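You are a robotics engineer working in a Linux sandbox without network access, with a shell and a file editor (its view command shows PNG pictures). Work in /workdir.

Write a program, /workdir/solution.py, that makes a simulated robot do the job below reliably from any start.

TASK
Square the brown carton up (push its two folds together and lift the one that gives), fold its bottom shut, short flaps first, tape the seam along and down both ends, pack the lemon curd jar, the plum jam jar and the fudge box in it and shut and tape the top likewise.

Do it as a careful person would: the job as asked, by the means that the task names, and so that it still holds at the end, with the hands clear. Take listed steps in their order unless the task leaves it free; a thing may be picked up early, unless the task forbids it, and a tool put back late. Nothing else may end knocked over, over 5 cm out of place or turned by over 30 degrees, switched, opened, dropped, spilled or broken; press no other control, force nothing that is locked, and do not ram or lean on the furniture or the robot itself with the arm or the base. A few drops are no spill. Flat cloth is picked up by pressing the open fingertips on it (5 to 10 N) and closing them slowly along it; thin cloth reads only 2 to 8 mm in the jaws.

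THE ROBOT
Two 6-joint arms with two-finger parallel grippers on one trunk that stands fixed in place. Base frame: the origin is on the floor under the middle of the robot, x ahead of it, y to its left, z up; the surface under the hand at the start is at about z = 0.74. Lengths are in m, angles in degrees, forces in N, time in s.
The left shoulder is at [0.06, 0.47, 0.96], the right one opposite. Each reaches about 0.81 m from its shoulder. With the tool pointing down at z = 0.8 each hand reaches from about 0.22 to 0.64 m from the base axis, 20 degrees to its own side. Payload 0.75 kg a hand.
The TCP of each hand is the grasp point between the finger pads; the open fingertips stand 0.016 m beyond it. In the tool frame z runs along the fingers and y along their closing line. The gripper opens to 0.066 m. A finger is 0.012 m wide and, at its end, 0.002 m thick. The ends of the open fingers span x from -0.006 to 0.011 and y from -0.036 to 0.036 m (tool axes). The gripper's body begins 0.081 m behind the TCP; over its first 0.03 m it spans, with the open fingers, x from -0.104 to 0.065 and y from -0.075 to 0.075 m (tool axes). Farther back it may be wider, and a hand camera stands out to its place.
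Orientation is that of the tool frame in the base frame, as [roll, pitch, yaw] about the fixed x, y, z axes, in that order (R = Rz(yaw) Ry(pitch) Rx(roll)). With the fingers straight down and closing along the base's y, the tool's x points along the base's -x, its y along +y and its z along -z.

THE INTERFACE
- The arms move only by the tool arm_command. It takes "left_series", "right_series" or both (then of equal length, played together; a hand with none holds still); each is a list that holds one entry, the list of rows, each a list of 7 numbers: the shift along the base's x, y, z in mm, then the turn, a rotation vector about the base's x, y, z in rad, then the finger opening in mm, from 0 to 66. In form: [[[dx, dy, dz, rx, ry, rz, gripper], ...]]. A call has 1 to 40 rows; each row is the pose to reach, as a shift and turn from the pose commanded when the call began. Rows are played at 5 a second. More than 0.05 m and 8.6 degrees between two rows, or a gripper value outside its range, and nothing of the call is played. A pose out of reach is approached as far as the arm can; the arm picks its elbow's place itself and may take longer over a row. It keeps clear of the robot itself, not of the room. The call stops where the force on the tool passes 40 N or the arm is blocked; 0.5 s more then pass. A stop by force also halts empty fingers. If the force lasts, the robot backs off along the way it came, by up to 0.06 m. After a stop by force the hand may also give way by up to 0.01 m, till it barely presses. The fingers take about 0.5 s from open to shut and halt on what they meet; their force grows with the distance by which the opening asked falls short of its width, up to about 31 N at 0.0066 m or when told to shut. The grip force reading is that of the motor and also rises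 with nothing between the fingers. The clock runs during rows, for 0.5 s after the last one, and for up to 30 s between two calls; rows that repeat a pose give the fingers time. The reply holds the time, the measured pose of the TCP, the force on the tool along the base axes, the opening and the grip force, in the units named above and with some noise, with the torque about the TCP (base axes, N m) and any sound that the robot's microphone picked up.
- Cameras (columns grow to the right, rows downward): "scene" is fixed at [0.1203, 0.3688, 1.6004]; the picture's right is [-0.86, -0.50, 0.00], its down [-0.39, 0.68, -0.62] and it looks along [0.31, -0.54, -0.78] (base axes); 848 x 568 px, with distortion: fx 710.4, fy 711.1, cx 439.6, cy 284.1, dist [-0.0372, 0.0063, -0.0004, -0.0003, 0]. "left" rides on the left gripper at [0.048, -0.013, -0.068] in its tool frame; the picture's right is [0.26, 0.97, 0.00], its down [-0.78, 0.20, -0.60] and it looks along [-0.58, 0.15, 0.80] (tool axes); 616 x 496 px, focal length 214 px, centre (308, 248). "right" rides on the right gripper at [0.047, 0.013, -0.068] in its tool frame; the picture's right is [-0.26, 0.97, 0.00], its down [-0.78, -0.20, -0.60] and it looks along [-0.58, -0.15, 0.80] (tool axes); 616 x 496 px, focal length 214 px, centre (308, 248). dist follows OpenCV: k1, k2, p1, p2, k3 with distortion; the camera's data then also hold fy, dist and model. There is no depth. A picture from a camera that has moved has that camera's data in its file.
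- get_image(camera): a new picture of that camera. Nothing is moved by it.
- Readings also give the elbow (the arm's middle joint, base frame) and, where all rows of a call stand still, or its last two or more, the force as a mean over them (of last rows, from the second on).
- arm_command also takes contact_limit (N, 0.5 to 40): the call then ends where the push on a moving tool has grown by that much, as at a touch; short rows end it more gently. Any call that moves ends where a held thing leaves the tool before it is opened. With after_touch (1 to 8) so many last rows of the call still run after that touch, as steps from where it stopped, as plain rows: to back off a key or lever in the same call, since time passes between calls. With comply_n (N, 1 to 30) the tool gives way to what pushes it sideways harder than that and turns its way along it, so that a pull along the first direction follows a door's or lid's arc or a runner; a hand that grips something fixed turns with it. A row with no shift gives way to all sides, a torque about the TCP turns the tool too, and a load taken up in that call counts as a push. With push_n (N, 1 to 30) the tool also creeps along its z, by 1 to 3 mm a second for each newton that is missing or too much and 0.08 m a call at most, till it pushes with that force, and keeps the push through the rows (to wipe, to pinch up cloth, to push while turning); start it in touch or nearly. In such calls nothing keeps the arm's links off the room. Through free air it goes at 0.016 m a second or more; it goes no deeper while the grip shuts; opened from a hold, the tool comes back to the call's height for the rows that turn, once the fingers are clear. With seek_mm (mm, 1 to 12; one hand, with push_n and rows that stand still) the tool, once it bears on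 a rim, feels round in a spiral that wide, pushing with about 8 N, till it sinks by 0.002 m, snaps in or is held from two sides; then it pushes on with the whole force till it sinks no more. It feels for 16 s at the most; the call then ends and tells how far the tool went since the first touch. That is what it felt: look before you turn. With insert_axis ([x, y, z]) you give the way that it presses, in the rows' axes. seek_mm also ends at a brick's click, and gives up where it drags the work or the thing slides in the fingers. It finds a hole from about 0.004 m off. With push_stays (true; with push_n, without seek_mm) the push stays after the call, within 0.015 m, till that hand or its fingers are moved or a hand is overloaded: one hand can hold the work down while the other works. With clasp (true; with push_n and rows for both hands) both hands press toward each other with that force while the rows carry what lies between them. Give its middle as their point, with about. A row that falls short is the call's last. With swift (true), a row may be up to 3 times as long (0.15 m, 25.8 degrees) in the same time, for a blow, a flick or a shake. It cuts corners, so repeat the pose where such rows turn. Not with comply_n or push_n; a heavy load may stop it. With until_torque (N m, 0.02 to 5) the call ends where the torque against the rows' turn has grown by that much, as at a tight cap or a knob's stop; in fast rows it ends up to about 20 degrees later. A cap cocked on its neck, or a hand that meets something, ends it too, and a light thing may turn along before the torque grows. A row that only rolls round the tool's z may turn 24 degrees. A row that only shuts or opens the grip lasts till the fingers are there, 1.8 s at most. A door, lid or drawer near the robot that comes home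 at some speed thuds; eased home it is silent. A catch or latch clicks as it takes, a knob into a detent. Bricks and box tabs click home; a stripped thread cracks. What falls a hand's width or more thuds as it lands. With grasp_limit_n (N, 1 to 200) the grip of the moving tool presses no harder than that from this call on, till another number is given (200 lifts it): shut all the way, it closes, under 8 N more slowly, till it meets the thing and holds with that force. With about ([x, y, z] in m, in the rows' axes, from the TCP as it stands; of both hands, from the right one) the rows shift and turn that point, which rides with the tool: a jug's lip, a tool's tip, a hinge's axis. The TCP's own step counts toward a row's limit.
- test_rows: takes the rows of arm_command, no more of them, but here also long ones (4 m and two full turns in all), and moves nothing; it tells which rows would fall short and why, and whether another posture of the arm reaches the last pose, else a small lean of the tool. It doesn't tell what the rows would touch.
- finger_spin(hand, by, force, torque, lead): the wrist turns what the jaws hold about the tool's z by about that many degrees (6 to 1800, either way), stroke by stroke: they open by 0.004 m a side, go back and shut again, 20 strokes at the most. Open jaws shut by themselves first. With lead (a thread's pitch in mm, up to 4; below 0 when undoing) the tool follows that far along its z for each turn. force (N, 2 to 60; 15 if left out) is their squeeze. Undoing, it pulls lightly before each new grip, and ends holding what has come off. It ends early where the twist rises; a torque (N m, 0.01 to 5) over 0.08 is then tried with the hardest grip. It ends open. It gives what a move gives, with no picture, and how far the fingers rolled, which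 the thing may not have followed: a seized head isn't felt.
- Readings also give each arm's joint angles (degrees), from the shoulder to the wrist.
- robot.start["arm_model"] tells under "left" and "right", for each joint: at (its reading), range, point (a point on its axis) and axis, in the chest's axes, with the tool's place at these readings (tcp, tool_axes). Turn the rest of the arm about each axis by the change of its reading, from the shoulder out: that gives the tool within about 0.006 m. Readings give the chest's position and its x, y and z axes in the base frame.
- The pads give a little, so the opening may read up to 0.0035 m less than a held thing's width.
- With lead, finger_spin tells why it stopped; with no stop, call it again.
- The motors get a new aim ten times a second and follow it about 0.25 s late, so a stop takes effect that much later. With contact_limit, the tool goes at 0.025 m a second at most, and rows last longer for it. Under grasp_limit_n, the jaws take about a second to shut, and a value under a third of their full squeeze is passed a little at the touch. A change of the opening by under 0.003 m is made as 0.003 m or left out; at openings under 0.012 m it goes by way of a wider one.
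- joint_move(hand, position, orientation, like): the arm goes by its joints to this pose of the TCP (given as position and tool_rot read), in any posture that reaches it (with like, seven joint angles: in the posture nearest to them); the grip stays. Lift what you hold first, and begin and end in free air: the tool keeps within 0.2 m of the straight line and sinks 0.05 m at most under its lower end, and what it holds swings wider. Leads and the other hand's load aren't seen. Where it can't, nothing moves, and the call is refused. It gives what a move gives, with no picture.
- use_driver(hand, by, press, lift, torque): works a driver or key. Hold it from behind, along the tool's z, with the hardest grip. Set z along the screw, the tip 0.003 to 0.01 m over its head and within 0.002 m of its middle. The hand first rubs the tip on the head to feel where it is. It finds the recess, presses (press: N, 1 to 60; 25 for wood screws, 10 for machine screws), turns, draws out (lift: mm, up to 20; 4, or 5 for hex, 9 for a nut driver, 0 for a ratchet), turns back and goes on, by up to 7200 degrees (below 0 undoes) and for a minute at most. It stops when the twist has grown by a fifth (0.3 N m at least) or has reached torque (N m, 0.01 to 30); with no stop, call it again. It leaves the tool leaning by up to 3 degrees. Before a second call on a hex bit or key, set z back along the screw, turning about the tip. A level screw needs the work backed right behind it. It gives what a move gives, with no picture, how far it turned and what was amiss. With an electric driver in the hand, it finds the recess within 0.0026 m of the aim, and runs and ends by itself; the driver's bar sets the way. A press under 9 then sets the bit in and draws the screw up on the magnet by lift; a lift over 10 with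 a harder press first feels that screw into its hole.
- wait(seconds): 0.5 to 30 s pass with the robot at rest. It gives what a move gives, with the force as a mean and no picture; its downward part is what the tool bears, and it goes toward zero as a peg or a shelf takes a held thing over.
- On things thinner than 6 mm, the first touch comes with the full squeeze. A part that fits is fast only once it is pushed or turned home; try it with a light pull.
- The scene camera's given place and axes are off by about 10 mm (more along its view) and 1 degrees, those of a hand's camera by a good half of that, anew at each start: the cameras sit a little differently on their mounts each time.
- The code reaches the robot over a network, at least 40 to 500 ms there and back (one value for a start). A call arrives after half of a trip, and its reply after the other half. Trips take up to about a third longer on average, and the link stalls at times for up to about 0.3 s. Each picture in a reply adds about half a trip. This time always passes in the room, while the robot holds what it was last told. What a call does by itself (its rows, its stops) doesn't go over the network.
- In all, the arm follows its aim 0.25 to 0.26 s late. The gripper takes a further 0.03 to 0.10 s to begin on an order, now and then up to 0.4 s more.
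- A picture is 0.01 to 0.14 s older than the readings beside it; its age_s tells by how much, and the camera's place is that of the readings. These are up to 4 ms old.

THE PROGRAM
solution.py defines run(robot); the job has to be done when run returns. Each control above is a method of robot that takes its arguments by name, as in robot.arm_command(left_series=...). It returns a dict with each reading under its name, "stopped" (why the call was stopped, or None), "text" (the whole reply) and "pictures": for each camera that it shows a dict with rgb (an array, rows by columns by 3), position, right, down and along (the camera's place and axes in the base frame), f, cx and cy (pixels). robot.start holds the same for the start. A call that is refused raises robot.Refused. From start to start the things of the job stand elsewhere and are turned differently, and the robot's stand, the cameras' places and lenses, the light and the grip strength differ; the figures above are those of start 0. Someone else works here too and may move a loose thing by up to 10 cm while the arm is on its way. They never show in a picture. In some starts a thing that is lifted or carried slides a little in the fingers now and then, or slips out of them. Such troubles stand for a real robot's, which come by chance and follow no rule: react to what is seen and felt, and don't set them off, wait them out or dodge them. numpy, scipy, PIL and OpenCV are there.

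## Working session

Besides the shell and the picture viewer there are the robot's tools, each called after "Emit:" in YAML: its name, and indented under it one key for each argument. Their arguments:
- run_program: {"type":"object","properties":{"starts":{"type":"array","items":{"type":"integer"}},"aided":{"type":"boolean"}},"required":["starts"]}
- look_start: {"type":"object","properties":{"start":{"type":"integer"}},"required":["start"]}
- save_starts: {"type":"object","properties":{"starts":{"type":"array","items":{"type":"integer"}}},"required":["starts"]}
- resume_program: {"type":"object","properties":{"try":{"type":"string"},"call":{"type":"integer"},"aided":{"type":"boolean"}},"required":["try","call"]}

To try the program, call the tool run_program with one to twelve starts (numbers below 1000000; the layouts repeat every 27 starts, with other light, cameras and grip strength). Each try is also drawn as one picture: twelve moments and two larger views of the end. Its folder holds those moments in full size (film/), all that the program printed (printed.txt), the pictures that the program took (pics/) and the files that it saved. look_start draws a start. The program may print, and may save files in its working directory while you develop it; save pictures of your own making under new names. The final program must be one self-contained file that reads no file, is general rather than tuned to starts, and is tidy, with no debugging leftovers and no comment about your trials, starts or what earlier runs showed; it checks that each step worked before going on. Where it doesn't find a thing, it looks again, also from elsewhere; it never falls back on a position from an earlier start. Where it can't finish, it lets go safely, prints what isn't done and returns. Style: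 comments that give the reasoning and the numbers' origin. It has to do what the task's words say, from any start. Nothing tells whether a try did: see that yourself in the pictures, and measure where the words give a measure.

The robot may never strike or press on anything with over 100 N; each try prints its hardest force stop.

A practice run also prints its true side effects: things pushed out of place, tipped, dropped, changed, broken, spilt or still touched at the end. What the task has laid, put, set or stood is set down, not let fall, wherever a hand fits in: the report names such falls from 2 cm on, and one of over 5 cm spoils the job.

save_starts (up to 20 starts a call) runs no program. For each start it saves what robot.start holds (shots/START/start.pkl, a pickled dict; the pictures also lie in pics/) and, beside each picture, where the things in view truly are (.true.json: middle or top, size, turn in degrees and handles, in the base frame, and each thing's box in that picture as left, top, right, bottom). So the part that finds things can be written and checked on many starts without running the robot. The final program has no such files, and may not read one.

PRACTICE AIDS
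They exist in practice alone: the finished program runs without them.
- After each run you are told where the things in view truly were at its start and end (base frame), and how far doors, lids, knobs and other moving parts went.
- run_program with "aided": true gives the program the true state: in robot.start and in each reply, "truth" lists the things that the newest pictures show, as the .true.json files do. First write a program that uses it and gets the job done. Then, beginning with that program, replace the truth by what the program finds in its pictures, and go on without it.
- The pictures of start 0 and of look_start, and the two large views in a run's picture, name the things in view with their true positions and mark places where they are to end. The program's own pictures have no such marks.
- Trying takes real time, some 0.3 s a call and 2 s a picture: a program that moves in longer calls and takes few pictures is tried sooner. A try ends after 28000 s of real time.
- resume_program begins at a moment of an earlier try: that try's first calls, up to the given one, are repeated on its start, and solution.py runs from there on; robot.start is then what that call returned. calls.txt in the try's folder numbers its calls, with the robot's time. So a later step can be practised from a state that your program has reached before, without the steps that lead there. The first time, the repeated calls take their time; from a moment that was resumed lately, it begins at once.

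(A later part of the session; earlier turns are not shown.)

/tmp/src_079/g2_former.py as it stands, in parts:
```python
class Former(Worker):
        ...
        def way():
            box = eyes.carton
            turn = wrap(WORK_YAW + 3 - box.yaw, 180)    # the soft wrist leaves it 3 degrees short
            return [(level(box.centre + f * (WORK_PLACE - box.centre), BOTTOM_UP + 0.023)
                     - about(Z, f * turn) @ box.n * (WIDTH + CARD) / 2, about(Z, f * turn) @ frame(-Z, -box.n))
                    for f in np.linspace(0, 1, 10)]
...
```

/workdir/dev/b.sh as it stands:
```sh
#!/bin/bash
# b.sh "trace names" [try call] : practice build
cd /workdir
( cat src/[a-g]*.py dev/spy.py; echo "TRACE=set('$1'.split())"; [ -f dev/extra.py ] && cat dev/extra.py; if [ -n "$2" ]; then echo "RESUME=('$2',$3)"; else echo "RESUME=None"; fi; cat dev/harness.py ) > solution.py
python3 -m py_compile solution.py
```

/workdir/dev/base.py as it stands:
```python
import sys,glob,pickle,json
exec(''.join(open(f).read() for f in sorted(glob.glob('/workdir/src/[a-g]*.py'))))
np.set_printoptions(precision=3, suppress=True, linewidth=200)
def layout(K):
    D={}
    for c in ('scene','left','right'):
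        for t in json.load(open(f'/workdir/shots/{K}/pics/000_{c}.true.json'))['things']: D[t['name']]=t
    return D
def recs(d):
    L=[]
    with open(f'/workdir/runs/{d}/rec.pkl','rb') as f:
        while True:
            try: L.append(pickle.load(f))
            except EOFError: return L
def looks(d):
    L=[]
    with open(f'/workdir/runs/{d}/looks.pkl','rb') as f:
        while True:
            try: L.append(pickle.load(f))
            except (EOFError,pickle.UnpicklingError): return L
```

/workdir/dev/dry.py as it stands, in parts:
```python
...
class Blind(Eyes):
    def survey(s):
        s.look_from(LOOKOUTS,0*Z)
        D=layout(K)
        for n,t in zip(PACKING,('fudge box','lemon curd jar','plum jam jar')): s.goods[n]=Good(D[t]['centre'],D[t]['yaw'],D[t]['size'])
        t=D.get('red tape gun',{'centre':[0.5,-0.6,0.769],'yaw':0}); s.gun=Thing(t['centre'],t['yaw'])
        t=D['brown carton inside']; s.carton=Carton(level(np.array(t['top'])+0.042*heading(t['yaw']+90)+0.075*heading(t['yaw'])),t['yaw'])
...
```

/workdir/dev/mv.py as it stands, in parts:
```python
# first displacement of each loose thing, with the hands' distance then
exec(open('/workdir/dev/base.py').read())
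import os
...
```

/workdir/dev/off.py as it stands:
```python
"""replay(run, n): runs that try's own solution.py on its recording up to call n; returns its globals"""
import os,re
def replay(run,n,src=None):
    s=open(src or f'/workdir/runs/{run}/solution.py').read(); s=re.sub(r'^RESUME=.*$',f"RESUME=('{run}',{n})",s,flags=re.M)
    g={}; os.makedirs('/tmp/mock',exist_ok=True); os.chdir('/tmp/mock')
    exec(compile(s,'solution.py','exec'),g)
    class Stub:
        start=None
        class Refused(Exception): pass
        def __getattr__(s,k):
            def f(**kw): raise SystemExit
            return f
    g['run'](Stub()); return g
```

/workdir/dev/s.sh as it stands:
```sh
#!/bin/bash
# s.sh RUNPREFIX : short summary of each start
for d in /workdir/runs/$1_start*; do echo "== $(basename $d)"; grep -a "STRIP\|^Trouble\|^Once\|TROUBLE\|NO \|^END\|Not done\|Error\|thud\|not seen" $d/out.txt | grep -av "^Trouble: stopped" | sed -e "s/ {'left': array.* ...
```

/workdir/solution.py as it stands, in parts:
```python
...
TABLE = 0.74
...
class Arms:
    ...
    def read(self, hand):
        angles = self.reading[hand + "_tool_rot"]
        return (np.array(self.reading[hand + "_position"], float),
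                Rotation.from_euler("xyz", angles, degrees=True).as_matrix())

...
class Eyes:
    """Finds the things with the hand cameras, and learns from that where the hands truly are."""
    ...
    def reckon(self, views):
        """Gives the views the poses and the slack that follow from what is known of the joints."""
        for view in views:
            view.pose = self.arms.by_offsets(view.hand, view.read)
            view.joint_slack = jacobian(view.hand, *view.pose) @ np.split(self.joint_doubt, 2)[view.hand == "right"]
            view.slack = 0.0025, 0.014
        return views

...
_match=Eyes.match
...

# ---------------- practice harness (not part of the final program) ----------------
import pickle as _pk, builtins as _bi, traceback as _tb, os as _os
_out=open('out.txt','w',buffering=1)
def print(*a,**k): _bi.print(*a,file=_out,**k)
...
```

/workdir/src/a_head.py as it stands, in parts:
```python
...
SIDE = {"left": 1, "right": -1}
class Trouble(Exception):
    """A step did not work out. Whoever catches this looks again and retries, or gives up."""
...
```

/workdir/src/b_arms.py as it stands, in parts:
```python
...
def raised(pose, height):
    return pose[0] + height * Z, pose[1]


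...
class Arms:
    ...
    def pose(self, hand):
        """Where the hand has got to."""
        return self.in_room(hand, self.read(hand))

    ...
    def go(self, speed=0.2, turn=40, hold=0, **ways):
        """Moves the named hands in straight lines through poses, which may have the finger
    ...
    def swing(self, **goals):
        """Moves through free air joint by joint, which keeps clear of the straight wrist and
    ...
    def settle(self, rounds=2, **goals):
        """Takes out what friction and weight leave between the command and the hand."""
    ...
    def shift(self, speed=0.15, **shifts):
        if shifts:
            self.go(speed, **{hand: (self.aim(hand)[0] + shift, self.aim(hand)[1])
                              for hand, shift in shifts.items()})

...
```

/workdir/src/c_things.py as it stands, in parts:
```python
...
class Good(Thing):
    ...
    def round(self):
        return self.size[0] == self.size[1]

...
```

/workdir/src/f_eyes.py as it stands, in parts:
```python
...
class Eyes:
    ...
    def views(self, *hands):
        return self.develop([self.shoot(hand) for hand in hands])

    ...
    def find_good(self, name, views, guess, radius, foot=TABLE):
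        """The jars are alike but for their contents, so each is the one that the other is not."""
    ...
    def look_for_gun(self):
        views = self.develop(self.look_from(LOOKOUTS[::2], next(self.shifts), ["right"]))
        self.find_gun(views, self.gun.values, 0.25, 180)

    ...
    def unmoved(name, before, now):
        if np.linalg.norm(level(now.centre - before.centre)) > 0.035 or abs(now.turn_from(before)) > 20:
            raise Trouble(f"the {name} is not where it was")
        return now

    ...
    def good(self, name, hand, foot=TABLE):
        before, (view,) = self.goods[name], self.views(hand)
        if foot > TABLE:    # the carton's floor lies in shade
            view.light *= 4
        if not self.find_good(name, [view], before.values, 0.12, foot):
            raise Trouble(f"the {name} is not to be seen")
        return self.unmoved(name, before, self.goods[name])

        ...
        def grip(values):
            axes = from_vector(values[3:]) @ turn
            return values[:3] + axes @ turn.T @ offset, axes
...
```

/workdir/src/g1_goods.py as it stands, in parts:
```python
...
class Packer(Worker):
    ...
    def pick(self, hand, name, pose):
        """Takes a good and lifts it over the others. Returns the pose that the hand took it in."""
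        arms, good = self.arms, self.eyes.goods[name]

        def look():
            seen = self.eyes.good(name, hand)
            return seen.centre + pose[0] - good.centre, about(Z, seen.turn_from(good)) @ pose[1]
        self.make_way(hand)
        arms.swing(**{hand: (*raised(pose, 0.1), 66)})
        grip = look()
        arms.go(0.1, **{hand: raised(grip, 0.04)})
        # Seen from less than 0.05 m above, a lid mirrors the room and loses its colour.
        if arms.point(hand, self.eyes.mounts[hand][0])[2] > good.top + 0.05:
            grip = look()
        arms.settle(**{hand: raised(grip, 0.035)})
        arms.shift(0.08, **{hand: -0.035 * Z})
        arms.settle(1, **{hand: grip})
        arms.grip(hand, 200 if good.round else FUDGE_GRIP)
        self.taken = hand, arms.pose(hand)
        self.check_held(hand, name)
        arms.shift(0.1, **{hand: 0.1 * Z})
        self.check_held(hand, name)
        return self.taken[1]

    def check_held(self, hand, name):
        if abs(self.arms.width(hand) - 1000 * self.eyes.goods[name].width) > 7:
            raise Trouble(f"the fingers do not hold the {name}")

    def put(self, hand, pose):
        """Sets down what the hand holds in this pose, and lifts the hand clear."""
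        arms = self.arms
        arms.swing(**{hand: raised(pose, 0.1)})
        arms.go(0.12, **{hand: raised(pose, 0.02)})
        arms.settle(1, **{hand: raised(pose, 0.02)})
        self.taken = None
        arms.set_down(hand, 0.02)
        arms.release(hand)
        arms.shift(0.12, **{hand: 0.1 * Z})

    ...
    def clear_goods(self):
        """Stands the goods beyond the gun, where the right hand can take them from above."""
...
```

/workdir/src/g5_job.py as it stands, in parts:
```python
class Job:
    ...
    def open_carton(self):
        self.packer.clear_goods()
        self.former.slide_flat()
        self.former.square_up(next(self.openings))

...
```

```bash
cd /workdir && cat > /tmp/a3.py <<'EOF'
import sys,re,time; sys.path.insert(0,'/workdir/dev')
from off import replay
import numpy as np
run=sys.argv[1]
s=open(f'/workdir/runs/{run}/solution.py').read()
patch='''
_good=Eyes.good
_views=Eyes.views
def _v(s,*h):
    s.lastv=_views(s,*h); return s.lastv
Eyes.views=_v
import sys as _sys
def _g(s,name,hand,foot=TABLE):
    try: return _good(s,name,hand,foot)
    finally:
      if any(f.function=='pick' for f in inspect.stack(0)):
        for o,g in s.goods.items():
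            if o!=name and not g.packed and np.linalg.norm(g.centre-s.goods[name].centre)<0.22:
                taken=[x.centre[:2] for k,x in s.goods.items() if k!=o]
                f=_match(fudge_shape if o=='fudge box' else jar_shape,g.values,[0.03,0.03,20],s.reckon(s.lastv),0.11,90*(o=='fudge box'),lambda v:all(np.linalg.norm(v[:2]-t)>0.035 for t in taken))
                _sys.stdout.write(f"{REC.n}{o[:3]}:"+(f"{1000*np.linalg.norm(f.values[:2]-g.centre[:2]):.0f}/{f.score:.2f} " if f else '- '))
Eyes.good=_g
'''
s=s.replace('# ---------------- practice harness',patch+'\n# ---------------- practice harness')
open(f'/tmp/sol_{run}.py','w').write(s)
print(run,end=' '); replay(run,int(sys.argv[2]),f'/tmp/sol_{run}.py'); print()
EOF
time (for r in 081_start25 081_start0 081_start4 081_start7 080_start11 073_start8 074_start0 069_start3; do echo $r; done | xargs -P2 -I{} sh -c 'python3 /tmp/a3.py {} 100 > /tmp/o_{}.txt 2>&1'; cat /tmp/o_0*.txt)
```

```text
069_start3 Traceback (most recent call last):
  File "/tmp/a3.py", line 26, in <module>
    print(run,end=' '); replay(run,int(sys.argv[2]),f'/tmp/sol_{run}.py'); print()
                        ~~~~~~^^^^^^^^^^^^^^^^^^^^^^^^^^^^^^^^^^^^^^^^^^^
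  File "/workdir/dev/off.py", line 6, in replay
    exec(compile(s,'solution.py','exec'),g)
    ~~~~^^^^^^^^^^^^^^^^^^^^^^^^^^^^^^^^^^^
  File "solution.py", line 1236, in <module>
    return poses
    ^^^^^
AttributeError: type object 'TruthEyes' has no attribute 'views'
073_start8 9fud:5/0.85 9sec:1/0.75 11fud:4/0.68 11sec:2/0.77 26fud:5/0.79 28fud:10/0.67 
074_start0 9fud:6/0.77 11fud:8/0.77 26fud:- 28fud:- 41fud:5/0.85 43fud:7/0.83 57fud:8/0.81 59fud:10/0.74 
080_start11 
081_start0 9fud:5/0.78 11fud:7/0.77 28fud:- 30fud:- 49fud:6/0.83 51fud:8/0.70 
081_start25 9fir:83/0.74 11fir:84/0.72 31sec:19/0.82 
081_start4 9fud:2/0.81 9sec:5/0.82 11fud:0/0.74 11sec:2/0.68 28fud:1/0.86 
081_start7 9fud:6/0.71 9sec:7/0.82 11fud:6/0.67 11sec:- 30fud:- 
real	1m4.016s
user	1m59.281s
sys	0m4.117s
```

```bash
cd /workdir && cat > dev/sub.py <<'EOF'
def sub(f,a,b):
    f='/workdir/'+f; s=open(f).read(); assert s.count(a)==1,(f,a,s.count(a)); open(f,'w').write(s.replace(a,b))
EOF
python3 - <<'EOF'
exec(open('/workdir/dev/sub.py').read())
sub('src/f_eyes.py','''        before, (view,) = self.goods[name], self.views(hand)
        if foot > TABLE:    # the carton's floor lies in shade
            view.light *= 4
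''','''        """Also makes sure that no good near it has been moved, perhaps into the hand's way."""
        before, (view,) = self.goods[name], self.views(hand)
        for other, good in list(self.goods.items()):
            if other != name and not good.packed and np.linalg.norm(good.centre - before.centre) < 0.22:
                self.find_good(other, [view], good.values, 0.11)
                self.unmoved(other, good, self.goods[other])
        if foot > TABLE:    # the carton's floor lies in shade
            view.light *= 4
''')
sub('src/g1_goods.py','''        arms.shift(0.08, **{hand: -0.035 * Z})
        arms.settle(1, **{hand: grip})
''','''        arms.shift(0.08, **{hand: -0.035 * Z})
        # Friction alone leaves the hand up to 0.008 m short.
        if arms.pose(hand)[0][2] > grip[0][2] + 0.012:
            raise Trouble(f"the hand does not come down to the {name}")
        arms.settle(1, **{hand: grip})
''')
sub('src/g1_goods.py','''        arms.shift(0.1, **{hand: 0.1 * Z})
        self.check_held(hand, name)
''','''        arms.go(0.1, **{hand: raised(grip, 0.11)})
        self.check_held(hand, name)
''')
sub('src/g1_goods.py','''        arms.swing(**{hand: raised(pose, 0.1)})
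        arms.go(0.12, **{hand: raised(pose, 0.02)})''','''        arms.swing(**{hand: raised(pose, 0.11)})
        arms.go(0.12, **{hand: raised(pose, 0.02)})''')
sub('src/g5_job.py','''        self.packer.clear_goods()
''','''        self.packer.clear_goods()
        self.eyes.look_for_gun()
''')
sub('dev/dry.py','''        D=layout(K)
''','''        D=layout(K); s.mounts={h:(np.array([0.048,0,-0.068]),None) for h in SIDE}
''')
EOF
python3 dev/dry.py all 2>&1 | grep -v "is taped" | cut -c1-300; python3 - <<'EOF'
# how far short does the hand stay after the 35 mm descent?
exec(open('/workdir/dev/base.py').read())
for d in ('081_start0','081_start4','081_start7','081_start25','080_start11','074_start25'):
    L=recs(d); o=[]
    for i,(n,k,r) in enumerate(L):
        for h in SIDE:
            if h+'_series' in k and abs(k[h+'_series'][0][-1][2]+35)<0.01:
                j=max(j for j in range(i) if 'left_position' in L[j][2]); o.append(round(1000*(r[h+'_position'][2]-L[j][2][h+'_position'][2])+35))
    print(d,o)
EOF
```

```text
7 705; <8 right fudge box off 0.030 tilt 45 to [ 0.36 -0.8 ]>
25 666; <26 left fudge box off 0.015 tilt 40 to [0.33  0.108]>
26 745; 
r pick:1102<move_good:1143 q2 [(8, 4)]
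r pick:1107<move_good:1143 q2 [(8, 4)]
l pick:1102<move_good:1143 q2 [(26, 5)]
l pick:1107<move_good:1143 q2 [(26, 5)]
081_start0 [6, 0, 4]
081_start4 []
081_start7 [5, 5]
081_start25 [5]
080_start11 [6]
074_start25 []
```

```bash
cd /workdir && bash dev/b.sh "rolls"
```

```text
(no output)
```

Emit:
run_program:
  starts: [28,29,30,32,33,35,36,37]
  aided: true

```text
start 28: the program ran to its end; ended at 725 s after 464 calls; force stops 0; side effects: none; picture: runs/082_start28/film.png
truly, at the start (base frame, m): brown carton middle [0.43, -0.069, 0.742], turned -94.0 degrees; lemon curd jar middle [0.292, 0.128, 0.772], turned 56.0 degrees; brown carton inside top [0.388, -0.065, 0.818], turned -94.0 degrees; plum jam jar middle [0.575, 0.067, 0.772], turned -2.0 degrees; fudge box middle [0.52, 0.192, 0.757], turned 19.0 degrees; brown carton back wall middle [0.419, -0.218, 0.751], turned to 178.0 degrees (shut 90.0, open 0.0); brown carton back bottom flap middle [0.333, -0.212, 0.751], turned to 0.0 degrees (shut 90.0, open 0.0); brown carton right wall middle [0.416, -0.248, 0.744], turned to 2.0 degrees (shut 90.0, open 0.0); brown carton right bottom flap middle [0.334, -0.242, 0.744], turned to -0.0 degrees (shut 90.0, open 0.0); brown carton back top flap middle [0.505, -0.225, 0.751], turned to 0.0 degrees (shut 90.0, open 0.0); brown carton front bottom flap middle [0.344, -0.062, 0.742], turned to 0.0 degrees (shut 90.0, open 0.0); brown carton right top flap middle [0.499, -0.254, 0.744], turned to -0.0 degrees (shut 90.0, open 0.0); brown carton left wall middle [0.432, -0.039, 0.748], turned to 2.0 degrees (shut 90.0, open 0.0); brown carton left bottom flap middle [0.35, -0.032, 0.748], turned to 0.0 degrees (shut 90.0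, open 0.0); brown carton front top flap middle [0.516, -0.075, 0.742], turned to 0.0 degrees (shut 90.0, open 0.0); brown carton left top flap middle [0.515, -0.045, 0.748], turned to 0.0 degrees (shut 90.0, open 0.0)
truly, at the end (base frame, m): brown carton middle [0.35, -0.16, 0.79], turned 156.0 degrees; red tape gun middle [0.469, -0.495, 0.769], turned 31.0 degrees; brown carton front top flap middle [0.365, -0.125, 0.838], turned to 90.3 degrees (shut 90.0, open 0.0); brown carton left top flap middle [0.441, -0.119, 0.829], turned to 97.9 degrees (shut 90.0, open 0.0); brown carton right top flap middle [0.316, -0.059, 0.834], turned to 90.0 degrees (shut 90.0, open 0.0); brown carton left wall middle [0.476, -0.133, 0.79], turned to 87.4 degrees (shut 90.0, open 0.0); brown carton front bottom flap middle [0.365, -0.125, 0.742], turned to 90.0 degrees (shut 90.0, open 0.0); brown carton back top flap middle [0.391, -0.052, 0.838], turned to 90.3 degrees (shut 90.0, open 0.0); brown carton right wall middle [0.281, -0.044, 0.79], turned to 87.4 degrees (shut 90.0, open 0.0)
truly, parts that move: brown carton back wall turns from 90 (shut) to 0 (open) degrees: 178 at the start, 45 to 178 on the way, 92.6 at the end; brown carton back bottom flap turns from 90 (shut) to 0 (open) degrees: 0 at the start, 0 to 90.5 on the way, 90 at the end; brown carton right wall turns from 90 (shut) to 0 (open) degrees: 2 at the start, 2 to 135 on the way, 87.4 at the end; brown carton right bottom flap turns from 90 (shut) to 0 (open) degrees: -0 at the start, -0 to 166.1 on the way, 89.7 at the end; brown carton back top flap turns from 90 (shut) to 0 (open) degrees: 0 at the start, -54 to 90.4 on the way, 90.3 at the end; brown carton front bottom flap turns from 90 (shut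) to 0 (open) degrees: 0 at the start, -1.5 to 90.5 on the way, 90 at the end; brown carton right top flap turns from 90 (shut) to 0 (open) degrees: -0 at the start, -0 to 91.7 on the way, 90 at the end; brown carton left wall turns from 90 (shut) to 0 (open) degrees: 2 at the start, 2 to 135 on the way, 87.4 at the end

start 29: the program ran to its end; ended at 756 s after 464 calls; force stops 0; side effects: none; picture: runs/082_start29/film.png
truly, at the start (base frame, m): brown carton middle [0.448, -0.247, 0.742], turned -100.0 degrees; lemon curd jar middle [0.333, 0.067, 0.772], turned -86.0 degrees; brown carton inside top [0.407, -0.24, 0.818], turned -100.0 degrees; plum jam jar middle [0.444, 0.003, 0.772], turned -6.0 degrees; fudge box middle [0.425, 0.104, 0.757], turned -56.0 degrees; brown carton left bottom flap middle [0.372, -0.203, 0.748], turned to 0.0 degrees (shut 90.0, open 0.0); brown carton front bottom flap middle [0.363, -0.232, 0.742], turned to 0.0 degrees (shut 90.0, open 0.0); brown carton left wall middle [0.454, -0.217, 0.748], turned to 2.0 degrees (shut 90.0, open 0.0); brown carton back bottom flap middle [0.338, -0.38, 0.751], turned to 0.0 degrees (shut 90.0, open 0.0); brown carton back wall middle [0.423, -0.395, 0.751], turned to 178.0 degrees (shut 90.0, open 0.0); brown carton left top flap middle [0.535, -0.232, 0.748], turned to 0.0 degrees (shut 90.0, open 0.0); brown carton front top flap middle [0.533, -0.262, 0.742], turned to 0.0 degrees (shut 90.0, open 0.0); brown carton right bottom flap middle [0.336, -0.41, 0.744], turned to -0.0 degrees (shut 90.0, open 0.0); brown carton right wall middle [0.417, -0.425, 0.744], turned to 2.0 degrees (shut 90.0, open 0.0); brown carton back top flap middle [0.508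, -0.41, 0.751], turned to 0.0 degrees (shut 90.0, open 0.0); brown carton right top flap middle [0.499, -0.439, 0.744], turned to -0.0 degrees (shut 90.0, open 0.0)
truly, at the end (base frame, m): brown carton middle [0.344, -0.156, 0.79], turned 155.0 degrees; brown carton front top flap middle [0.36, -0.122, 0.838], turned to 90.3 degrees (shut 90.0, open 0.0); brown carton left top flap middle [0.435, -0.116, 0.831], turned to 94.8 degrees (shut 90.0, open 0.0); red tape gun middle [0.483, -0.61, 0.769], turned -4.0 degrees; brown carton left wall middle [0.47, -0.131, 0.79], turned to 87.4 degrees (shut 90.0, open 0.0); brown carton right top flap middle [0.312, -0.054, 0.834], turned to 90.0 degrees (shut 90.0, open 0.0); brown carton front bottom flap middle [0.36, -0.122, 0.742], turned to 90.0 degrees (shut 90.0, open 0.0); brown carton back top flap middle [0.387, -0.049, 0.838], turned to 90.3 degrees (shut 90.0, open 0.0)
truly, parts that move: brown carton left bottom flap turns from 90 (shut) to 0 (open) degrees: 0 at the start, 0 to 167 on the way, 89.7 at the end; brown carton front bottom flap turns from 90 (shut) to 0 (open) degrees: 0 at the start, -2.7 to 90.4 on the way, 90 at the end; brown carton left wall turns from 90 (shut) to 0 (open) degrees: 2 at the start, 2 to 135 on the way, 87.4 at the end; brown carton back bottom flap turns from 90 (shut) to 0 (open) degrees: 0 at the start, 0 to 90.4 on the way, 90 at the end; brown carton back wall turns from 90 (shut) to 0 (open) degrees: 178 at the start, 45 to 178 on the way, 92.6 at the end; brown carton left top flap turns from 90 (shut) to 0 (open) degrees: 0 at the start, 0 to 168.5 on the way, 94.8 at the end; brown carton front top flap turns from 90 (shut) to 0 (open) degrees: 0 at the start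, -67 to 90.4 on the way, 90.3 at the end; brown carton right bottom flap turns from 90 (shut) to 0 (open) degrees: -0 at the start, -0 to 169.1 on the way, 89.7 at the end

start 30: the program ran to its end; ended at 714 s after 431 calls; force stops 0; side effects: none; picture: runs/082_start30/film.png
truly, at the start (base frame, m): brown carton middle [0.51, -0.272, 0.742], turned -95.0 degrees; lemon curd jar middle [0.385, -0.052, 0.772], turned -82.0 degrees; brown carton inside top [0.468, -0.268, 0.818], turned -95.0 degrees; plum jam jar middle [0.503, 0.044, 0.772], turned -117.0 degrees; fudge box middle [0.31, 0.05, 0.757], turned 42.0 degrees; brown carton left bottom flap middle [0.43, -0.234, 0.748], turned to 0.0 degrees (shut 90.0, open 0.0); brown carton front bottom flap middle [0.424, -0.264, 0.742], turned to 0.0 degrees (shut 90.0, open 0.0); brown carton back bottom flap middle [0.41, -0.413, 0.751], turned to 0.0 degrees (shut 90.0, open 0.0); brown carton left wall middle [0.512, -0.242, 0.748], turned to 2.0 degrees (shut 90.0, open 0.0); brown carton right bottom flap middle [0.411, -0.444, 0.744], turned to -0.0 degrees (shut 90.0, open 0.0); brown carton back wall middle [0.496, -0.421, 0.751], turned to 178.0 degrees (shut 90.0, open 0.0); brown carton right wall middle [0.493, -0.451, 0.744], turned to 2.0 degrees (shut 90.0, open 0.0); brown carton left top flap middle [0.594, -0.25, 0.748], turned to 0.0 degrees (shut 90.0, open 0.0); brown carton front top flap middle [0.596, -0.28, 0.742], turned to 0.0 degrees (shut 90.0, open 0.0); brown carton back top flap middle [0.582, -0.429, 0.751], turned to 0.0 degrees (shut 90.0, open 0.0); brown carton right top flap middle [0.575, -0.459, 0.744], turned to -0.0 degrees (shut 90.0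, open 0.0)
truly, at the end (base frame, m): brown carton middle [0.339, -0.158, 0.79], turned 156.0 degrees; brown carton front top flap middle [0.355, -0.123, 0.838], turned to 90.3 degrees (shut 90.0, open 0.0); red tape gun middle [0.473, -0.601, 0.769], turned 0.0 degrees; brown carton left top flap middle [0.43, -0.115, 0.829], turned to 97.0 degrees (shut 90.0, open 0.0); brown carton left wall middle [0.465, -0.129, 0.79], turned to 87.4 degrees (shut 90.0, open 0.0); brown carton right top flap middle [0.305, -0.057, 0.834], turned to 90.0 degrees (shut 90.0, open 0.0); brown carton front bottom flap middle [0.355, -0.123, 0.742], turned to 90.0 degrees (shut 90.0, open 0.0); brown carton back top flap middle [0.38, -0.049, 0.838], turned to 90.3 degrees (shut 90.0, open 0.0)
truly, parts that move: brown carton left bottom flap turns from 90 (shut) to 0 (open) degrees: 0 at the start, 0 to 169.5 on the way, 89.7 at the end; brown carton front bottom flap turns from 90 (shut) to 0 (open) degrees: 0 at the start, -3.1 to 90.4 on the way, 90 at the end; brown carton back bottom flap turns from 90 (shut) to 0 (open) degrees: 0 at the start, 0 to 90.4 on the way, 90 at the end; brown carton left wall turns from 90 (shut) to 0 (open) degrees: 2 at the start, 2 to 135 on the way, 87.4 at the end; brown carton right bottom flap turns from 90 (shut) to 0 (open) degrees: -0 at the start, -0 to 167.9 on the way, 89.7 at the end; brown carton back wall turns from 90 (shut) to 0 (open) degrees: 178 at the start, 45 to 178 on the way, 92.6 at the end; brown carton right wall turns from 90 (shut) to 0 (open) degrees: 2 at the start, 2 to 135 on the way, 87.4 at the end; brown carton left top flap turns from 90 (shut) to 0 (open) degrees: 0 at the start, 0 to 168.5 on the way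, 97 at the end

start 32: the program ran to its end; ended at 730 s after 425 calls; force stops 0; side effects: none; picture: runs/082_start32/film.png
truly, at the start (base frame, m): brown carton middle [0.428, -0.176, 0.742], turned -57.0 degrees; lemon curd jar middle [0.35, 0.118, 0.772], turned 63.0 degrees; brown carton inside top [0.392, -0.199, 0.818], turned -57.0 degrees; plum jam jar middle [0.597, 0.083, 0.772], turned 133.0 degrees; fudge box middle [0.328, 0.008, 0.757], turned 115.0 degrees; brown carton back bottom flap middle [0.436, -0.349, 0.751], turned to 0.0 degrees (shut 90.0, open 0.0); brown carton back wall middle [0.509, -0.302, 0.751], turned to 178.0 degrees (shut 90.0, open 0.0); brown carton front bottom flap middle [0.355, -0.223, 0.742], turned to 0.0 degrees (shut 90.0, open 0.0); brown carton left bottom flap middle [0.342, -0.195, 0.748], turned to 0.0 degrees (shut 90.0, open 0.0); red tape gun middle [0.46, -0.53, 0.769], turned 28.0 degrees; brown carton back top flap middle [0.581, -0.255, 0.751], turned to 0.0 degrees (shut 90.0, open 0.0); brown carton left wall middle [0.411, -0.151, 0.748], turned to 2.0 degrees (shut 90.0, open 0.0); brown carton front top flap middle [0.5, -0.129, 0.742], turned to 0.0 degrees (shut 90.0, open 0.0); brown carton left top flap middle [0.481, -0.106, 0.748], turned to 0.0 degrees (shut 90.0, open 0.0); carton leaflet middle [0.805, -0.192, 0.873], turned -80.0 degrees
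truly, at the end (base frame, m): brown carton middle [0.343, -0.157, 0.79], turned 155.0 degrees; red tape gun middle [0.465, -0.522, 0.769], turned 29.0 degrees; brown carton front top flap middle [0.359, -0.122, 0.838], turned to 90.3 degrees (shut 90.0, open 0.0); brown carton left top flap middle [0.434, -0.116, 0.831], turned to 95.0 degrees (shut 90.0, open 0.0); brown carton left wall middle [0.469, -0.131, 0.79], turned to 87.4 degrees (shut 90.0, open 0.0); brown carton right top flap middle [0.311, -0.055, 0.834], turned to 90.0 degrees (shut 90.0, open 0.0); brown carton back top flap middle [0.386, -0.049, 0.838], turned to 90.3 degrees (shut 90.0, open 0.0)
truly, parts that move: brown carton back bottom flap turns from 90 (shut) to 0 (open) degrees: 0 at the start, -0.3 to 90.4 on the way, 90 at the end; brown carton back wall turns from 90 (shut) to 0 (open) degrees: 178 at the start, 45 to 178 on the way, 92.6 at the end; brown carton front bottom flap turns from 90 (shut) to 0 (open) degrees: 0 at the start, -2.6 to 90.4 on the way, 90 at the end; brown carton left bottom flap turns from 90 (shut) to 0 (open) degrees: 0 at the start, 0 to 169.1 on the way, 89.7 at the end; brown carton back top flap turns from 90 (shut) to 0 (open) degrees: 0 at the start, -51.1 to 90.3 on the way, 90.3 at the end; brown carton left wall turns from 90 (shut) to 0 (open) degrees: 2 at the start, 2 to 135 on the way, 87.4 at the end; brown carton front top flap turns from 90 (shut) to 0 (open) degrees: 0 at the start, -68.5 to 90.4 on the way, 90.3 at the end; brown carton left top flap turns from 90 (shut) to 0 (open) degrees: 0 at the start, 0 to 168 on the way, 95 at the end

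start 33: the program ran to its end; ended at 723 s after 471 calls; force stops 0; side effects: none; picture: runs/082_start33/film.png
truly, at the start (base frame, m): brown carton middle [0.387, -0.139, 0.742], turned -61.0 degrees; lemon curd jar middle [0.57, 0.045, 0.772], turned 60.0 degrees; brown carton inside top [0.35, -0.16, 0.818], turned -61.0 degrees; plum jam jar middle [0.371, 0.114, 0.772], turned -91.0 degrees; fudge box middle [0.28, 0.083, 0.757], turned 89.0 degrees; brown carton front bottom flap middle [0.312, -0.181, 0.742], turned to 0.0 degrees (shut 90.0, open 0.0); brown carton left bottom flap middle [0.3, -0.153, 0.748], turned to 0.0 degrees (shut 90.0, open 0.0); brown carton back bottom flap middle [0.385, -0.312, 0.751], turned to 0.0 degrees (shut 90.0, open 0.0); brown carton left wall middle [0.372, -0.113, 0.748], turned to 2.0 degrees (shut 90.0, open 0.0); brown carton back wall middle [0.461, -0.27, 0.751], turned to 178.0 degrees (shut 90.0, open 0.0); brown carton left top flap middle [0.444, -0.072, 0.748], turned to 0.0 degrees (shut 90.0, open 0.0); brown carton front top flap middle [0.462, -0.097, 0.742], turned to 0.0 degrees (shut 90.0, open 0.0); brown carton back top flap middle [0.536, -0.227, 0.751], turned to 0.0 degrees (shut 90.0, open 0.0); red tape gun middle [0.521, -0.475, 0.769], turned 23.0 degrees
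truly, at the end (base frame, m): brown carton middle [0.353, -0.16, 0.79], turned 157.0 degrees; brown carton front top flap middle [0.368, -0.125, 0.838], turned to 90.3 degrees (shut 90.0, open 0.0); red tape gun middle [0.522, -0.475, 0.769], turned 23.0 degrees; brown carton right top flap middle [0.318, -0.06, 0.834], turned to 90.0 degrees (shut 90.0, open 0.0); brown carton back top flap middle [0.392, -0.052, 0.838], turned to 90.3 degrees (shut 90.0, open 0.0); brown carton right wall middle [0.282, -0.047, 0.79], turned to 87.4 degrees (shut 90.0, open 0.0)
truly, parts that move: brown carton front bottom flap turns from 90 (shut) to 0 (open) degrees: 0 at the start, -0.7 to 90.4 on the way, 90 at the end; brown carton left bottom flap turns from 90 (shut) to 0 (open) degrees: 0 at the start, 0 to 169.3 on the way, 89.7 at the end; brown carton back bottom flap turns from 90 (shut) to 0 (open) degrees: 0 at the start, 0 to 90.4 on the way, 90 at the end; brown carton left wall turns from 90 (shut) to 0 (open) degrees: 2 at the start, 2 to 135 on the way, 87.4 at the end; brown carton back wall turns from 90 (shut) to 0 (open) degrees: 178 at the start, 45 to 178 on the way, 92.6 at the end; brown carton left top flap turns from 90 (shut) to 0 (open) degrees: 0 at the start, 0 to 167.7 on the way, 94.3 at the end; brown carton front top flap turns from 90 (shut) to 0 (open) degrees: 0 at the start, -68.3 to 90.4 on the way, 90.3 at the end; brown carton back top flap turns from 90 (shut) to 0 (open) degrees: 0 at the start, -60.6 to 90.3 on the way, 90.3 at the end

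start 35: the program ran to its end; ended at 679 s after 415 calls; force stops 0; side effects: none; picture: runs/082_start35/film.png
truly, at the start (base frame, m): brown carton middle [0.401, -0.158, 0.742], turned -90.0 degrees; lemon curd jar middle [0.433, 0.019, 0.772], turned -168.0 degrees; brown carton inside top [0.359, -0.158, 0.818], turned -90.0 degrees; plum jam jar middle [0.432, 0.107, 0.772], turned 180.0 degrees; fudge box middle [0.601, 0.034, 0.757], turned -148.0 degrees; brown carton left bottom flap middle [0.318, -0.127, 0.748], turned to 0.0 degrees (shut 90.0, open 0.0); brown carton front bottom flap middle [0.314, -0.158, 0.742], turned to 0.0 degrees (shut 90.0, open 0.0); brown carton left wall middle [0.401, -0.128, 0.748], turned to 2.0 degrees (shut 90.0, open 0.0); brown carton back bottom flap middle [0.314, -0.307, 0.751], turned to 0.0 degrees (shut 90.0, open 0.0); brown carton back wall middle [0.401, -0.308, 0.751], turned to 178.0 degrees (shut 90.0, open 0.0); brown carton right bottom flap middle [0.318, -0.338, 0.744], turned to -0.0 degrees (shut 90.0, open 0.0); brown carton left top flap middle [0.483, -0.128, 0.748], turned to 0.0 degrees (shut 90.0, open 0.0); brown carton right wall middle [0.4, -0.338, 0.744], turned to 2.0 degrees (shut 90.0, open 0.0); brown carton front top flap middle [0.487, -0.158, 0.742], turned to 0.0 degrees (shut 90.0, open 0.0); brown carton back top flap middle [0.487, -0.308, 0.751], turned to 0.0 degrees (shut 90.0, open 0.0); brown carton right top flap middle [0.483, -0.338, 0.744], turned to -0.0 degrees (shut 90.0, open 0.0)
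truly, at the end (base frame, m): brown carton middle [0.348, -0.158, 0.79], turned 155.0 degrees; brown carton front top flap middle [0.365, -0.124, 0.838], turned to 90.3 degrees (shut 90.0, open 0.0); red tape gun middle [0.505, -0.555, 0.769], turned 29.0 degrees; brown carton left top flap middle [0.44, -0.118, 0.831], turned to 94.3 degrees (shut 90.0, open 0.0); brown carton left wall middle [0.475, -0.133, 0.79], turned to 87.4 degrees (shut 90.0, open 0.0); brown carton right top flap middle [0.317, -0.057, 0.834], turned to 90.0 degrees (shut 90.0, open 0.0); brown carton back top flap middle [0.392, -0.051, 0.838], turned to 90.3 degrees (shut 90.0, open 0.0)
truly, parts that move: brown carton left bottom flap turns from 90 (shut) to 0 (open) degrees: 0 at the start, 0 to 167.6 on the way, 89.7 at the end; brown carton front bottom flap turns from 90 (shut) to 0 (open) degrees: 0 at the start, -2.7 to 90.4 on the way, 90 at the end; brown carton left wall turns from 90 (shut) to 0 (open) degrees: 2 at the start, 2 to 135 on the way, 87.4 at the end; brown carton back bottom flap turns from 90 (shut) to 0 (open) degrees: 0 at the start, 0 to 90.4 on the way, 90 at the end; brown carton back wall turns from 90 (shut) to 0 (open) degrees: 178 at the start, 45 to 178 on the way, 92.6 at the end; brown carton right bottom flap turns from 90 (shut) to 0 (open) degrees: -0 at the start, -0 to 168.2 on the way, 89.7 at the end; brown carton left top flap turns from 90 (shut) to 0 (open) degrees: 0 at the start, 0 to 167.8 on the way, 94.3 at the end; brown carton right wall turns from 90 (shut) to 0 (open) degrees: 2 at the start, 2 to 135 on the way, 87.4 at the end

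start 36: the program ran to its end; ended at 300 s after 167 calls; force stops 0; side effects: none; picture: runs/082_start36/film.png
truly, at the start (base frame, m): brown carton middle [0.395, -0.143, 0.742], turned -77.0 degrees; lemon curd jar middle [0.343, 0.057, 0.772], turned -19.0 degrees; brown carton inside top [0.354, -0.152, 0.818], turned -77.0 degrees; plum jam jar middle [0.458, 0.06, 0.772], turned -75.0 degrees; fudge box middle [0.501, 0.159, 0.757], turned -50.0 degrees; brown carton left bottom flap middle [0.308, -0.132, 0.748], turned to 0.0 degrees (shut 90.0, open 0.0); brown carton front bottom flap middle [0.311, -0.162, 0.742], turned to 0.0 degrees (shut 90.0, open 0.0); brown carton left wall middle [0.388, -0.114, 0.748], turned to 2.0 degrees (shut 90.0, open 0.0); brown carton left top flap middle [0.469, -0.096, 0.748], turned to 0.0 degrees (shut 90.0, open 0.0); brown carton back bottom flap middle [0.343, -0.308, 0.751], turned to 0.0 degrees (shut 90.0, open 0.0); brown carton back wall middle [0.428, -0.289, 0.751], turned to 178.0 degrees (shut 90.0, open 0.0); brown carton front top flap middle [0.479, -0.124, 0.742], turned to 0.0 degrees (shut 90.0, open 0.0); brown carton back top flap middle [0.512, -0.27, 0.751], turned to 0.0 degrees (shut 90.0, open 0.0)
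truly, at the end (base frame, m): brown carton middle [0.395, -0.143, 0.742], turned -77.0 degrees; lemon curd jar middle [0.442, 0.128, 0.766], turned -102.0 degrees; brown carton inside top [0.354, -0.152, 0.818], turned -77.0 degrees; plum jam jar middle [0.366, -0.861, 0.772], turned 149.0 degrees; fudge box middle [0.502, 0.159, 0.757], turned -50.0 degrees; brown carton back bottom flap middle [0.343, -0.308, 0.751], turned to 0.0 degrees (shut 90.0, open 0.0); brown carton back wall middle [0.428, -0.289, 0.751], turned to 178.0 degrees (shut 90.0, open 0.0); red tape gun middle [0.455, -0.553, 0.769], turned -8.0 degrees; brown carton back top flap middle [0.512, -0.27, 0.751], turned to 0.0 degrees (shut 90.0, open 0.0); brown carton front bottom flap middle [0.311, -0.162, 0.742], turned to 0.0 degrees (shut 90.0, open 0.0); brown carton left bottom flap middle [0.308, -0.132, 0.748], turned to 0.0 degrees (shut 90.0, open 0.0); brown carton left wall middle [0.388, -0.114, 0.748], turned to 2.0 degrees (shut 90.0, open 0.0)
truly, parts that move: brown carton left bottom flap turns from 90 (shut) to 0 (open) degrees: 0 at the start, 0 to 0 on the way, 0 at the end; brown carton front bottom flap turns from 90 (shut) to 0 (open) degrees: 0 at the start, 0 to 0 on the way, 0 at the end; brown carton left wall turns from 90 (shut) to 0 (open) degrees: 2 at the start, 2 to 2 on the way, 2 at the end; brown carton left top flap turns from 90 (shut) to 0 (open) degrees: 0 at the start, 0 to 0 on the way, 0 at the end; brown carton back bottom flap turns from 90 (shut) to 0 (open) degrees: 0 at the start, 0 to 0 on the way, 0 at the end; brown carton back wall turns from 90 (shut) to 0 (open) degrees: 178 at the start, 178 to 178 on the way, 178 at the end; brown carton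 front top flap turns from 90 (shut) to 0 (open) degrees: 0 at the start, 0 to 0 on the way, 0 at the end; brown carton back top flap turns from 90 (shut) to 0 (open) degrees: 0 at the start, 0 to 0 on the way, 0 at the end

start 37: the program ran to its end; ended at 717 s after 460 calls; force stops 0; side effects: none; picture: runs/082_start37/film.png
truly, at the start (base frame, m): brown carton middle [0.302, -0.083, 0.742], turned -58.0 degrees; lemon curd jar middle [0.454, 0.232, 0.772], turned -110.0 degrees; brown carton inside top [0.267, -0.106, 0.818], turned -58.0 degrees; plum jam jar middle [0.328, 0.16, 0.772], turned 36.0 degrees; fudge box middle [0.504, 0.11, 0.757], turned 46.0 degrees; brown carton left wall middle [0.286, -0.058, 0.748], turned to 2.0 degrees (shut 90.0, open 0.0); brown carton left top flap middle [0.356, -0.014, 0.748], turned to 0.0 degrees (shut 90.0, open 0.0); brown carton back wall middle [0.382, -0.21, 0.751], turned to 178.0 degrees (shut 90.0, open 0.0); brown carton front top flap middle [0.375, -0.037, 0.742], turned to 0.0 degrees (shut 90.0, open 0.0); brown carton left bottom flap middle [0.216, -0.102, 0.748], turned to 0.0 degrees (shut 90.0, open 0.0); brown carton front bottom flap middle [0.229, -0.13, 0.742], turned to 0.0 degrees (shut 90.0, open 0.0); brown carton back top flap middle [0.455, -0.164, 0.751], turned to 0.0 degrees (shut 90.0, open 0.0); brown carton back bottom flap middle [0.309, -0.256, 0.751], turned to 0.0 degrees (shut 90.0, open 0.0); brown carton right wall middle [0.398, -0.236, 0.744], turned to 2.0 degrees (shut 90.0, open 0.0); brown carton right top flap middle [0.468, -0.192, 0.744], turned to -0.0 degrees (shut 90.0, open 0.0); brown carton right bottom flap middle [0.329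, -0.28, 0.744], turned to -0.0 degrees (shut 90.0, open 0.0)
truly, at the end (base frame, m): brown carton middle [0.345, -0.157, 0.79], turned 156.0 degrees; red tape gun middle [0.412, -0.501, 0.769], turned 3.0 degrees; brown carton front top flap middle [0.36, -0.122, 0.838], turned to 90.3 degrees (shut 90.0, open 0.0); brown carton left top flap middle [0.436, -0.115, 0.829], turned to 97.6 degrees (shut 90.0, open 0.0); brown carton right top flap middle [0.311, -0.056, 0.834], turned to 90.0 degrees (shut 90.0, open 0.0); brown carton left wall middle [0.471, -0.129, 0.79], turned to 87.4 degrees (shut 90.0, open 0.0); brown carton back top flap middle [0.386, -0.049, 0.838], turned to 90.3 degrees (shut 90.0, open 0.0)
truly, parts that move: brown carton left wall turns from 90 (shut) to 0 (open) degrees: 2 at the start, 2 to 135 on the way, 87.4 at the end; brown carton left top flap turns from 90 (shut) to 0 (open) degrees: 0 at the start, 0 to 168.3 on the way, 97.6 at the end; brown carton back wall turns from 90 (shut) to 0 (open) degrees: 178 at the start, 45 to 178 on the way, 92.6 at the end; brown carton front top flap turns from 90 (shut) to 0 (open) degrees: 0 at the start, -69.6 to 90.4 on the way, 90.3 at the end; brown carton left bottom flap turns from 90 (shut) to 0 (open) degrees: 0 at the start, 0 to 168.4 on the way, 89.8 at the end; brown carton front bottom flap turns from 90 (shut) to 0 (open) degrees: 0 at the start, -1.2 to 90.5 on the way, 90 at the end; brown carton back top flap turns from 90 (shut) to 0 (open) degrees: 0 at the start, -57.1 to 90.4 on the way, 90.3 at the end; brown carton back bottom flap turns from 90 (shut) to 0 (open) degrees: 0 at the start, 0 to 90.5 on the way, 90 at the end
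```

```bash
cd /workdir && bash dev/s.sh 082 10
```

```text
== 082_start28
[29] NO good fudge box l s0.00 u0 [ 0.528  0.185 17.241] d[ 8 -7] -2 tilt 0 z 0.757
[31] NO good fudge box l s0.00 u0 [ 0.528  0.185 17.241] d[ 8 -7] -2 tilt 0 z 0.757
[44] NO good fudge box l s0.00 u0 [ 0.528  0.185 17.241] d[ 8 -7] -2 tilt 0 z 0.757
[251] STRIP near ..7##### ###########999988876 988887.. far
[282] NO good first jar r s0.57 u0 [   0.475   -0.7   -150.   ] d[ -4 -11] 0 tilt 0 z 0.772
[461] STRIP near 66678#9# #########99998777766 88889### far
END {'bottom': True, 'top': True} 724.5
== 082_start29
[11] NO good fudge box r s0.54 u0 [  0.438   0.116 -57.047] d[13 12] -1 tilt 0 z 0.757
[31] NO good fudge box r s0.55 u3 [  0.415   0.13  -55.687] d[-10  26] 0 tilt 0 z 0.757
[46] NO good second jar r s0.29 u0 [   0.357   -0.91  -120.   ] d[ 4 -8] 0 tilt 0 z 0.772
[230] STRIP near ..7##### ##########9999887776 #####611 far
[320] TROUBLE in ['pick', 'pack', 'pack_and_close'] 1110 stopped in row 6 (right hand): the held thing left the tool; the commanded pose is now the measured one
[404] NO roller  l s0.60 u0 [ 3 -4  3  0  0  0] 
[461] STRIP near 67879### ########999988777677 99999### far
END {'bottom': True, 'top': True} 755.9
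== 082_start30
[30] NO good first jar r s0.44 u1 [0.502 0.057 0.   ] d[-1 13] 0 tilt 0 z 0.772
[62] NO good fudge box r s0.00 u0 [  0.467  -0.775 -59.744] d[10  9] 0 tilt 0 z 0.757
[204] STRIP near ..5##### ###########999988776 8878841. far
[233] NO good first jar r s0.16 u2 [   0.384   -0.747 -165.   ] d[34 40] 0 tilt 0 z 0.772
[235] NO good second jar r s0.44 u1 [   0.362   -0.871 -105.   ] d[15 20] 0 tilt 0 z 0.772
[290] TROUBLE in ['pick', 'pack', 'pack_and_close'] 1110 stopped in row 6 (right hand): the held thing left the tool; the commanded pose is now the measured one
[428] STRIP near 7899#### #########99988777677 78899### far
END {'bottom': True, 'top': True} 713.7
== 082_start32
[225] STRIP near ..5##### ##########9998877767 89888611 far
[254] NO good second jar r s0.00 u0 [   0.473   -0.711 -120.   ] d[14  4] 0 tilt 0 z 0.772
[256] NO good first jar r s0.45 u0 [   0.349   -0.716 -120.   ] d[ 2 -1] 0 tilt 0 z 0.772
[256] NO good second jar r s0.19 u0 [   0.477   -0.705 -120.   ] d[18 10] 0 tilt 0 z 0.772
[278] NO good second jar r s0.54 u0 [   0.478   -0.713 -120.   ] d[19  2] 0 tilt 0 z 0.772
[422] STRIP near 77789### ########999987777777 78899### far
END {'bottom': True, 'top': True} 730.3
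== 082_start33
[11] NO good second jar r s0.38 u0 [0.387 0.106 0.   ] d[16 -8] 0 tilt 0 z 0.772
Trouble: the hand does not come down to the first jar
[259] STRIP near ..9##### ###########999888777 998996.. far
[288] NO good first jar r s0.58 u0 [   0.351   -0.669 -135.   ] d[ 1 -1] 0 tilt 0 z 0.772
[290] NO good first jar r s0.17 u0 [   0.351   -0.669 -135.   ] d[ 1 -1] 0 tilt 0 z 0.772
[290] NO good second jar r s0.00 u0 [   0.47    -0.667 -135.   ] d[3 0] 0 tilt 0 z 0.772
[468] STRIP near 77889### #########99998877777 89999### far
END {'bottom': True, 'top': True} 723.3
== 082_start35
[43] NO good first jar r s0.00 u0 [   0.363   -0.861 -105.   ] d[-2 -2] 0 tilt 0 z 0.772
[204] STRIP near ..8##### ############99999877 #9#997.1 far
[235] NO good second jar r s0.39 u0 [  0.473  -0.749 -60.   ] d[ 0 -2] 0 tilt 0 z 0.772
[257] NO good second jar r s0.57 u0 [  0.467  -0.749 -60.   ] d[-6 -2] 0 tilt 0 z 0.772
[259] NO good second jar r s0.00 u0 [  0.471  -0.747 -60.   ] d[-2  0] 0 tilt 0 z 0.772
[412] STRIP near ######## ############99988877 88989### far
END {'bottom': True, 'top': True} 678.6
== 082_start36
[11] NO good fudge box r s0.48 u2 [  0.505   0.144 -47.277] d[  4 -15] 3 tilt 0 z 0.757
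Trouble: the first jar is not where it was
[27] NO good fudge box r s0.42 u7 [  0.519   0.196 -18.48 ] d[18 37] 32 tilt 0 z 0.757
[27] NO good first jar r s0.21 u0 [0.363 0.132 0.   ] d[ 5 -7] 0 tilt 0 z 0.772
[51] TROUBLE in ['put', 'move_good', 'clear_goods'] 1121 stopped in row 4 (right hand): the held thing left the tool; the commanded pose is now the measured one
[63] NO good first jar lrlrlr s0.00 u0 [   0.47    -0.758 -135.   ] d[104 103] 0 tilt 0 z 0.772
[66] NO good first jar r s0.50 u0 [0.438 0.113 0.   ] d[ -4 -15] 0 tilt 90 z 0.766
Trouble: the first jar is not to be seen
[80] NO good first jar r s0.56 u0 [0.438 0.115 0.   ] d[ -4 -13] 0 tilt 90 z 0.766
Trouble: the first jar is not to be seen
== 082_start37
[30] NO good first jar l s0.42 u0 [0.449 0.254 0.   ] d[-5 22] 0 tilt 0 z 0.772
[51] NO good first jar r s0.57 u1 [0.456 0.221 0.   ] d[  2 -11] 0 tilt 0 z 0.772
[67] NO good second jar r s0.26 u1 [  0.378  -0.782 180.   ] d[26 19] 0 tilt 0 z 0.772
[254] STRIP near ..9##### #########99988777776 99888611 far
[283] NO good first jar r s0.34 u2 [  0.389  -0.671 -30.   ] d[42 26] 0 tilt 0 z 0.772
[285] NO good second jar r s0.39 u0 [  0.358  -0.808 180.   ] d[ 6 -7] 0 tilt 0 z 0.772
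[457] STRIP near 8899#### #######9999887777666 7899#### far
END {'bottom': True, 'top': True} 716.7
```

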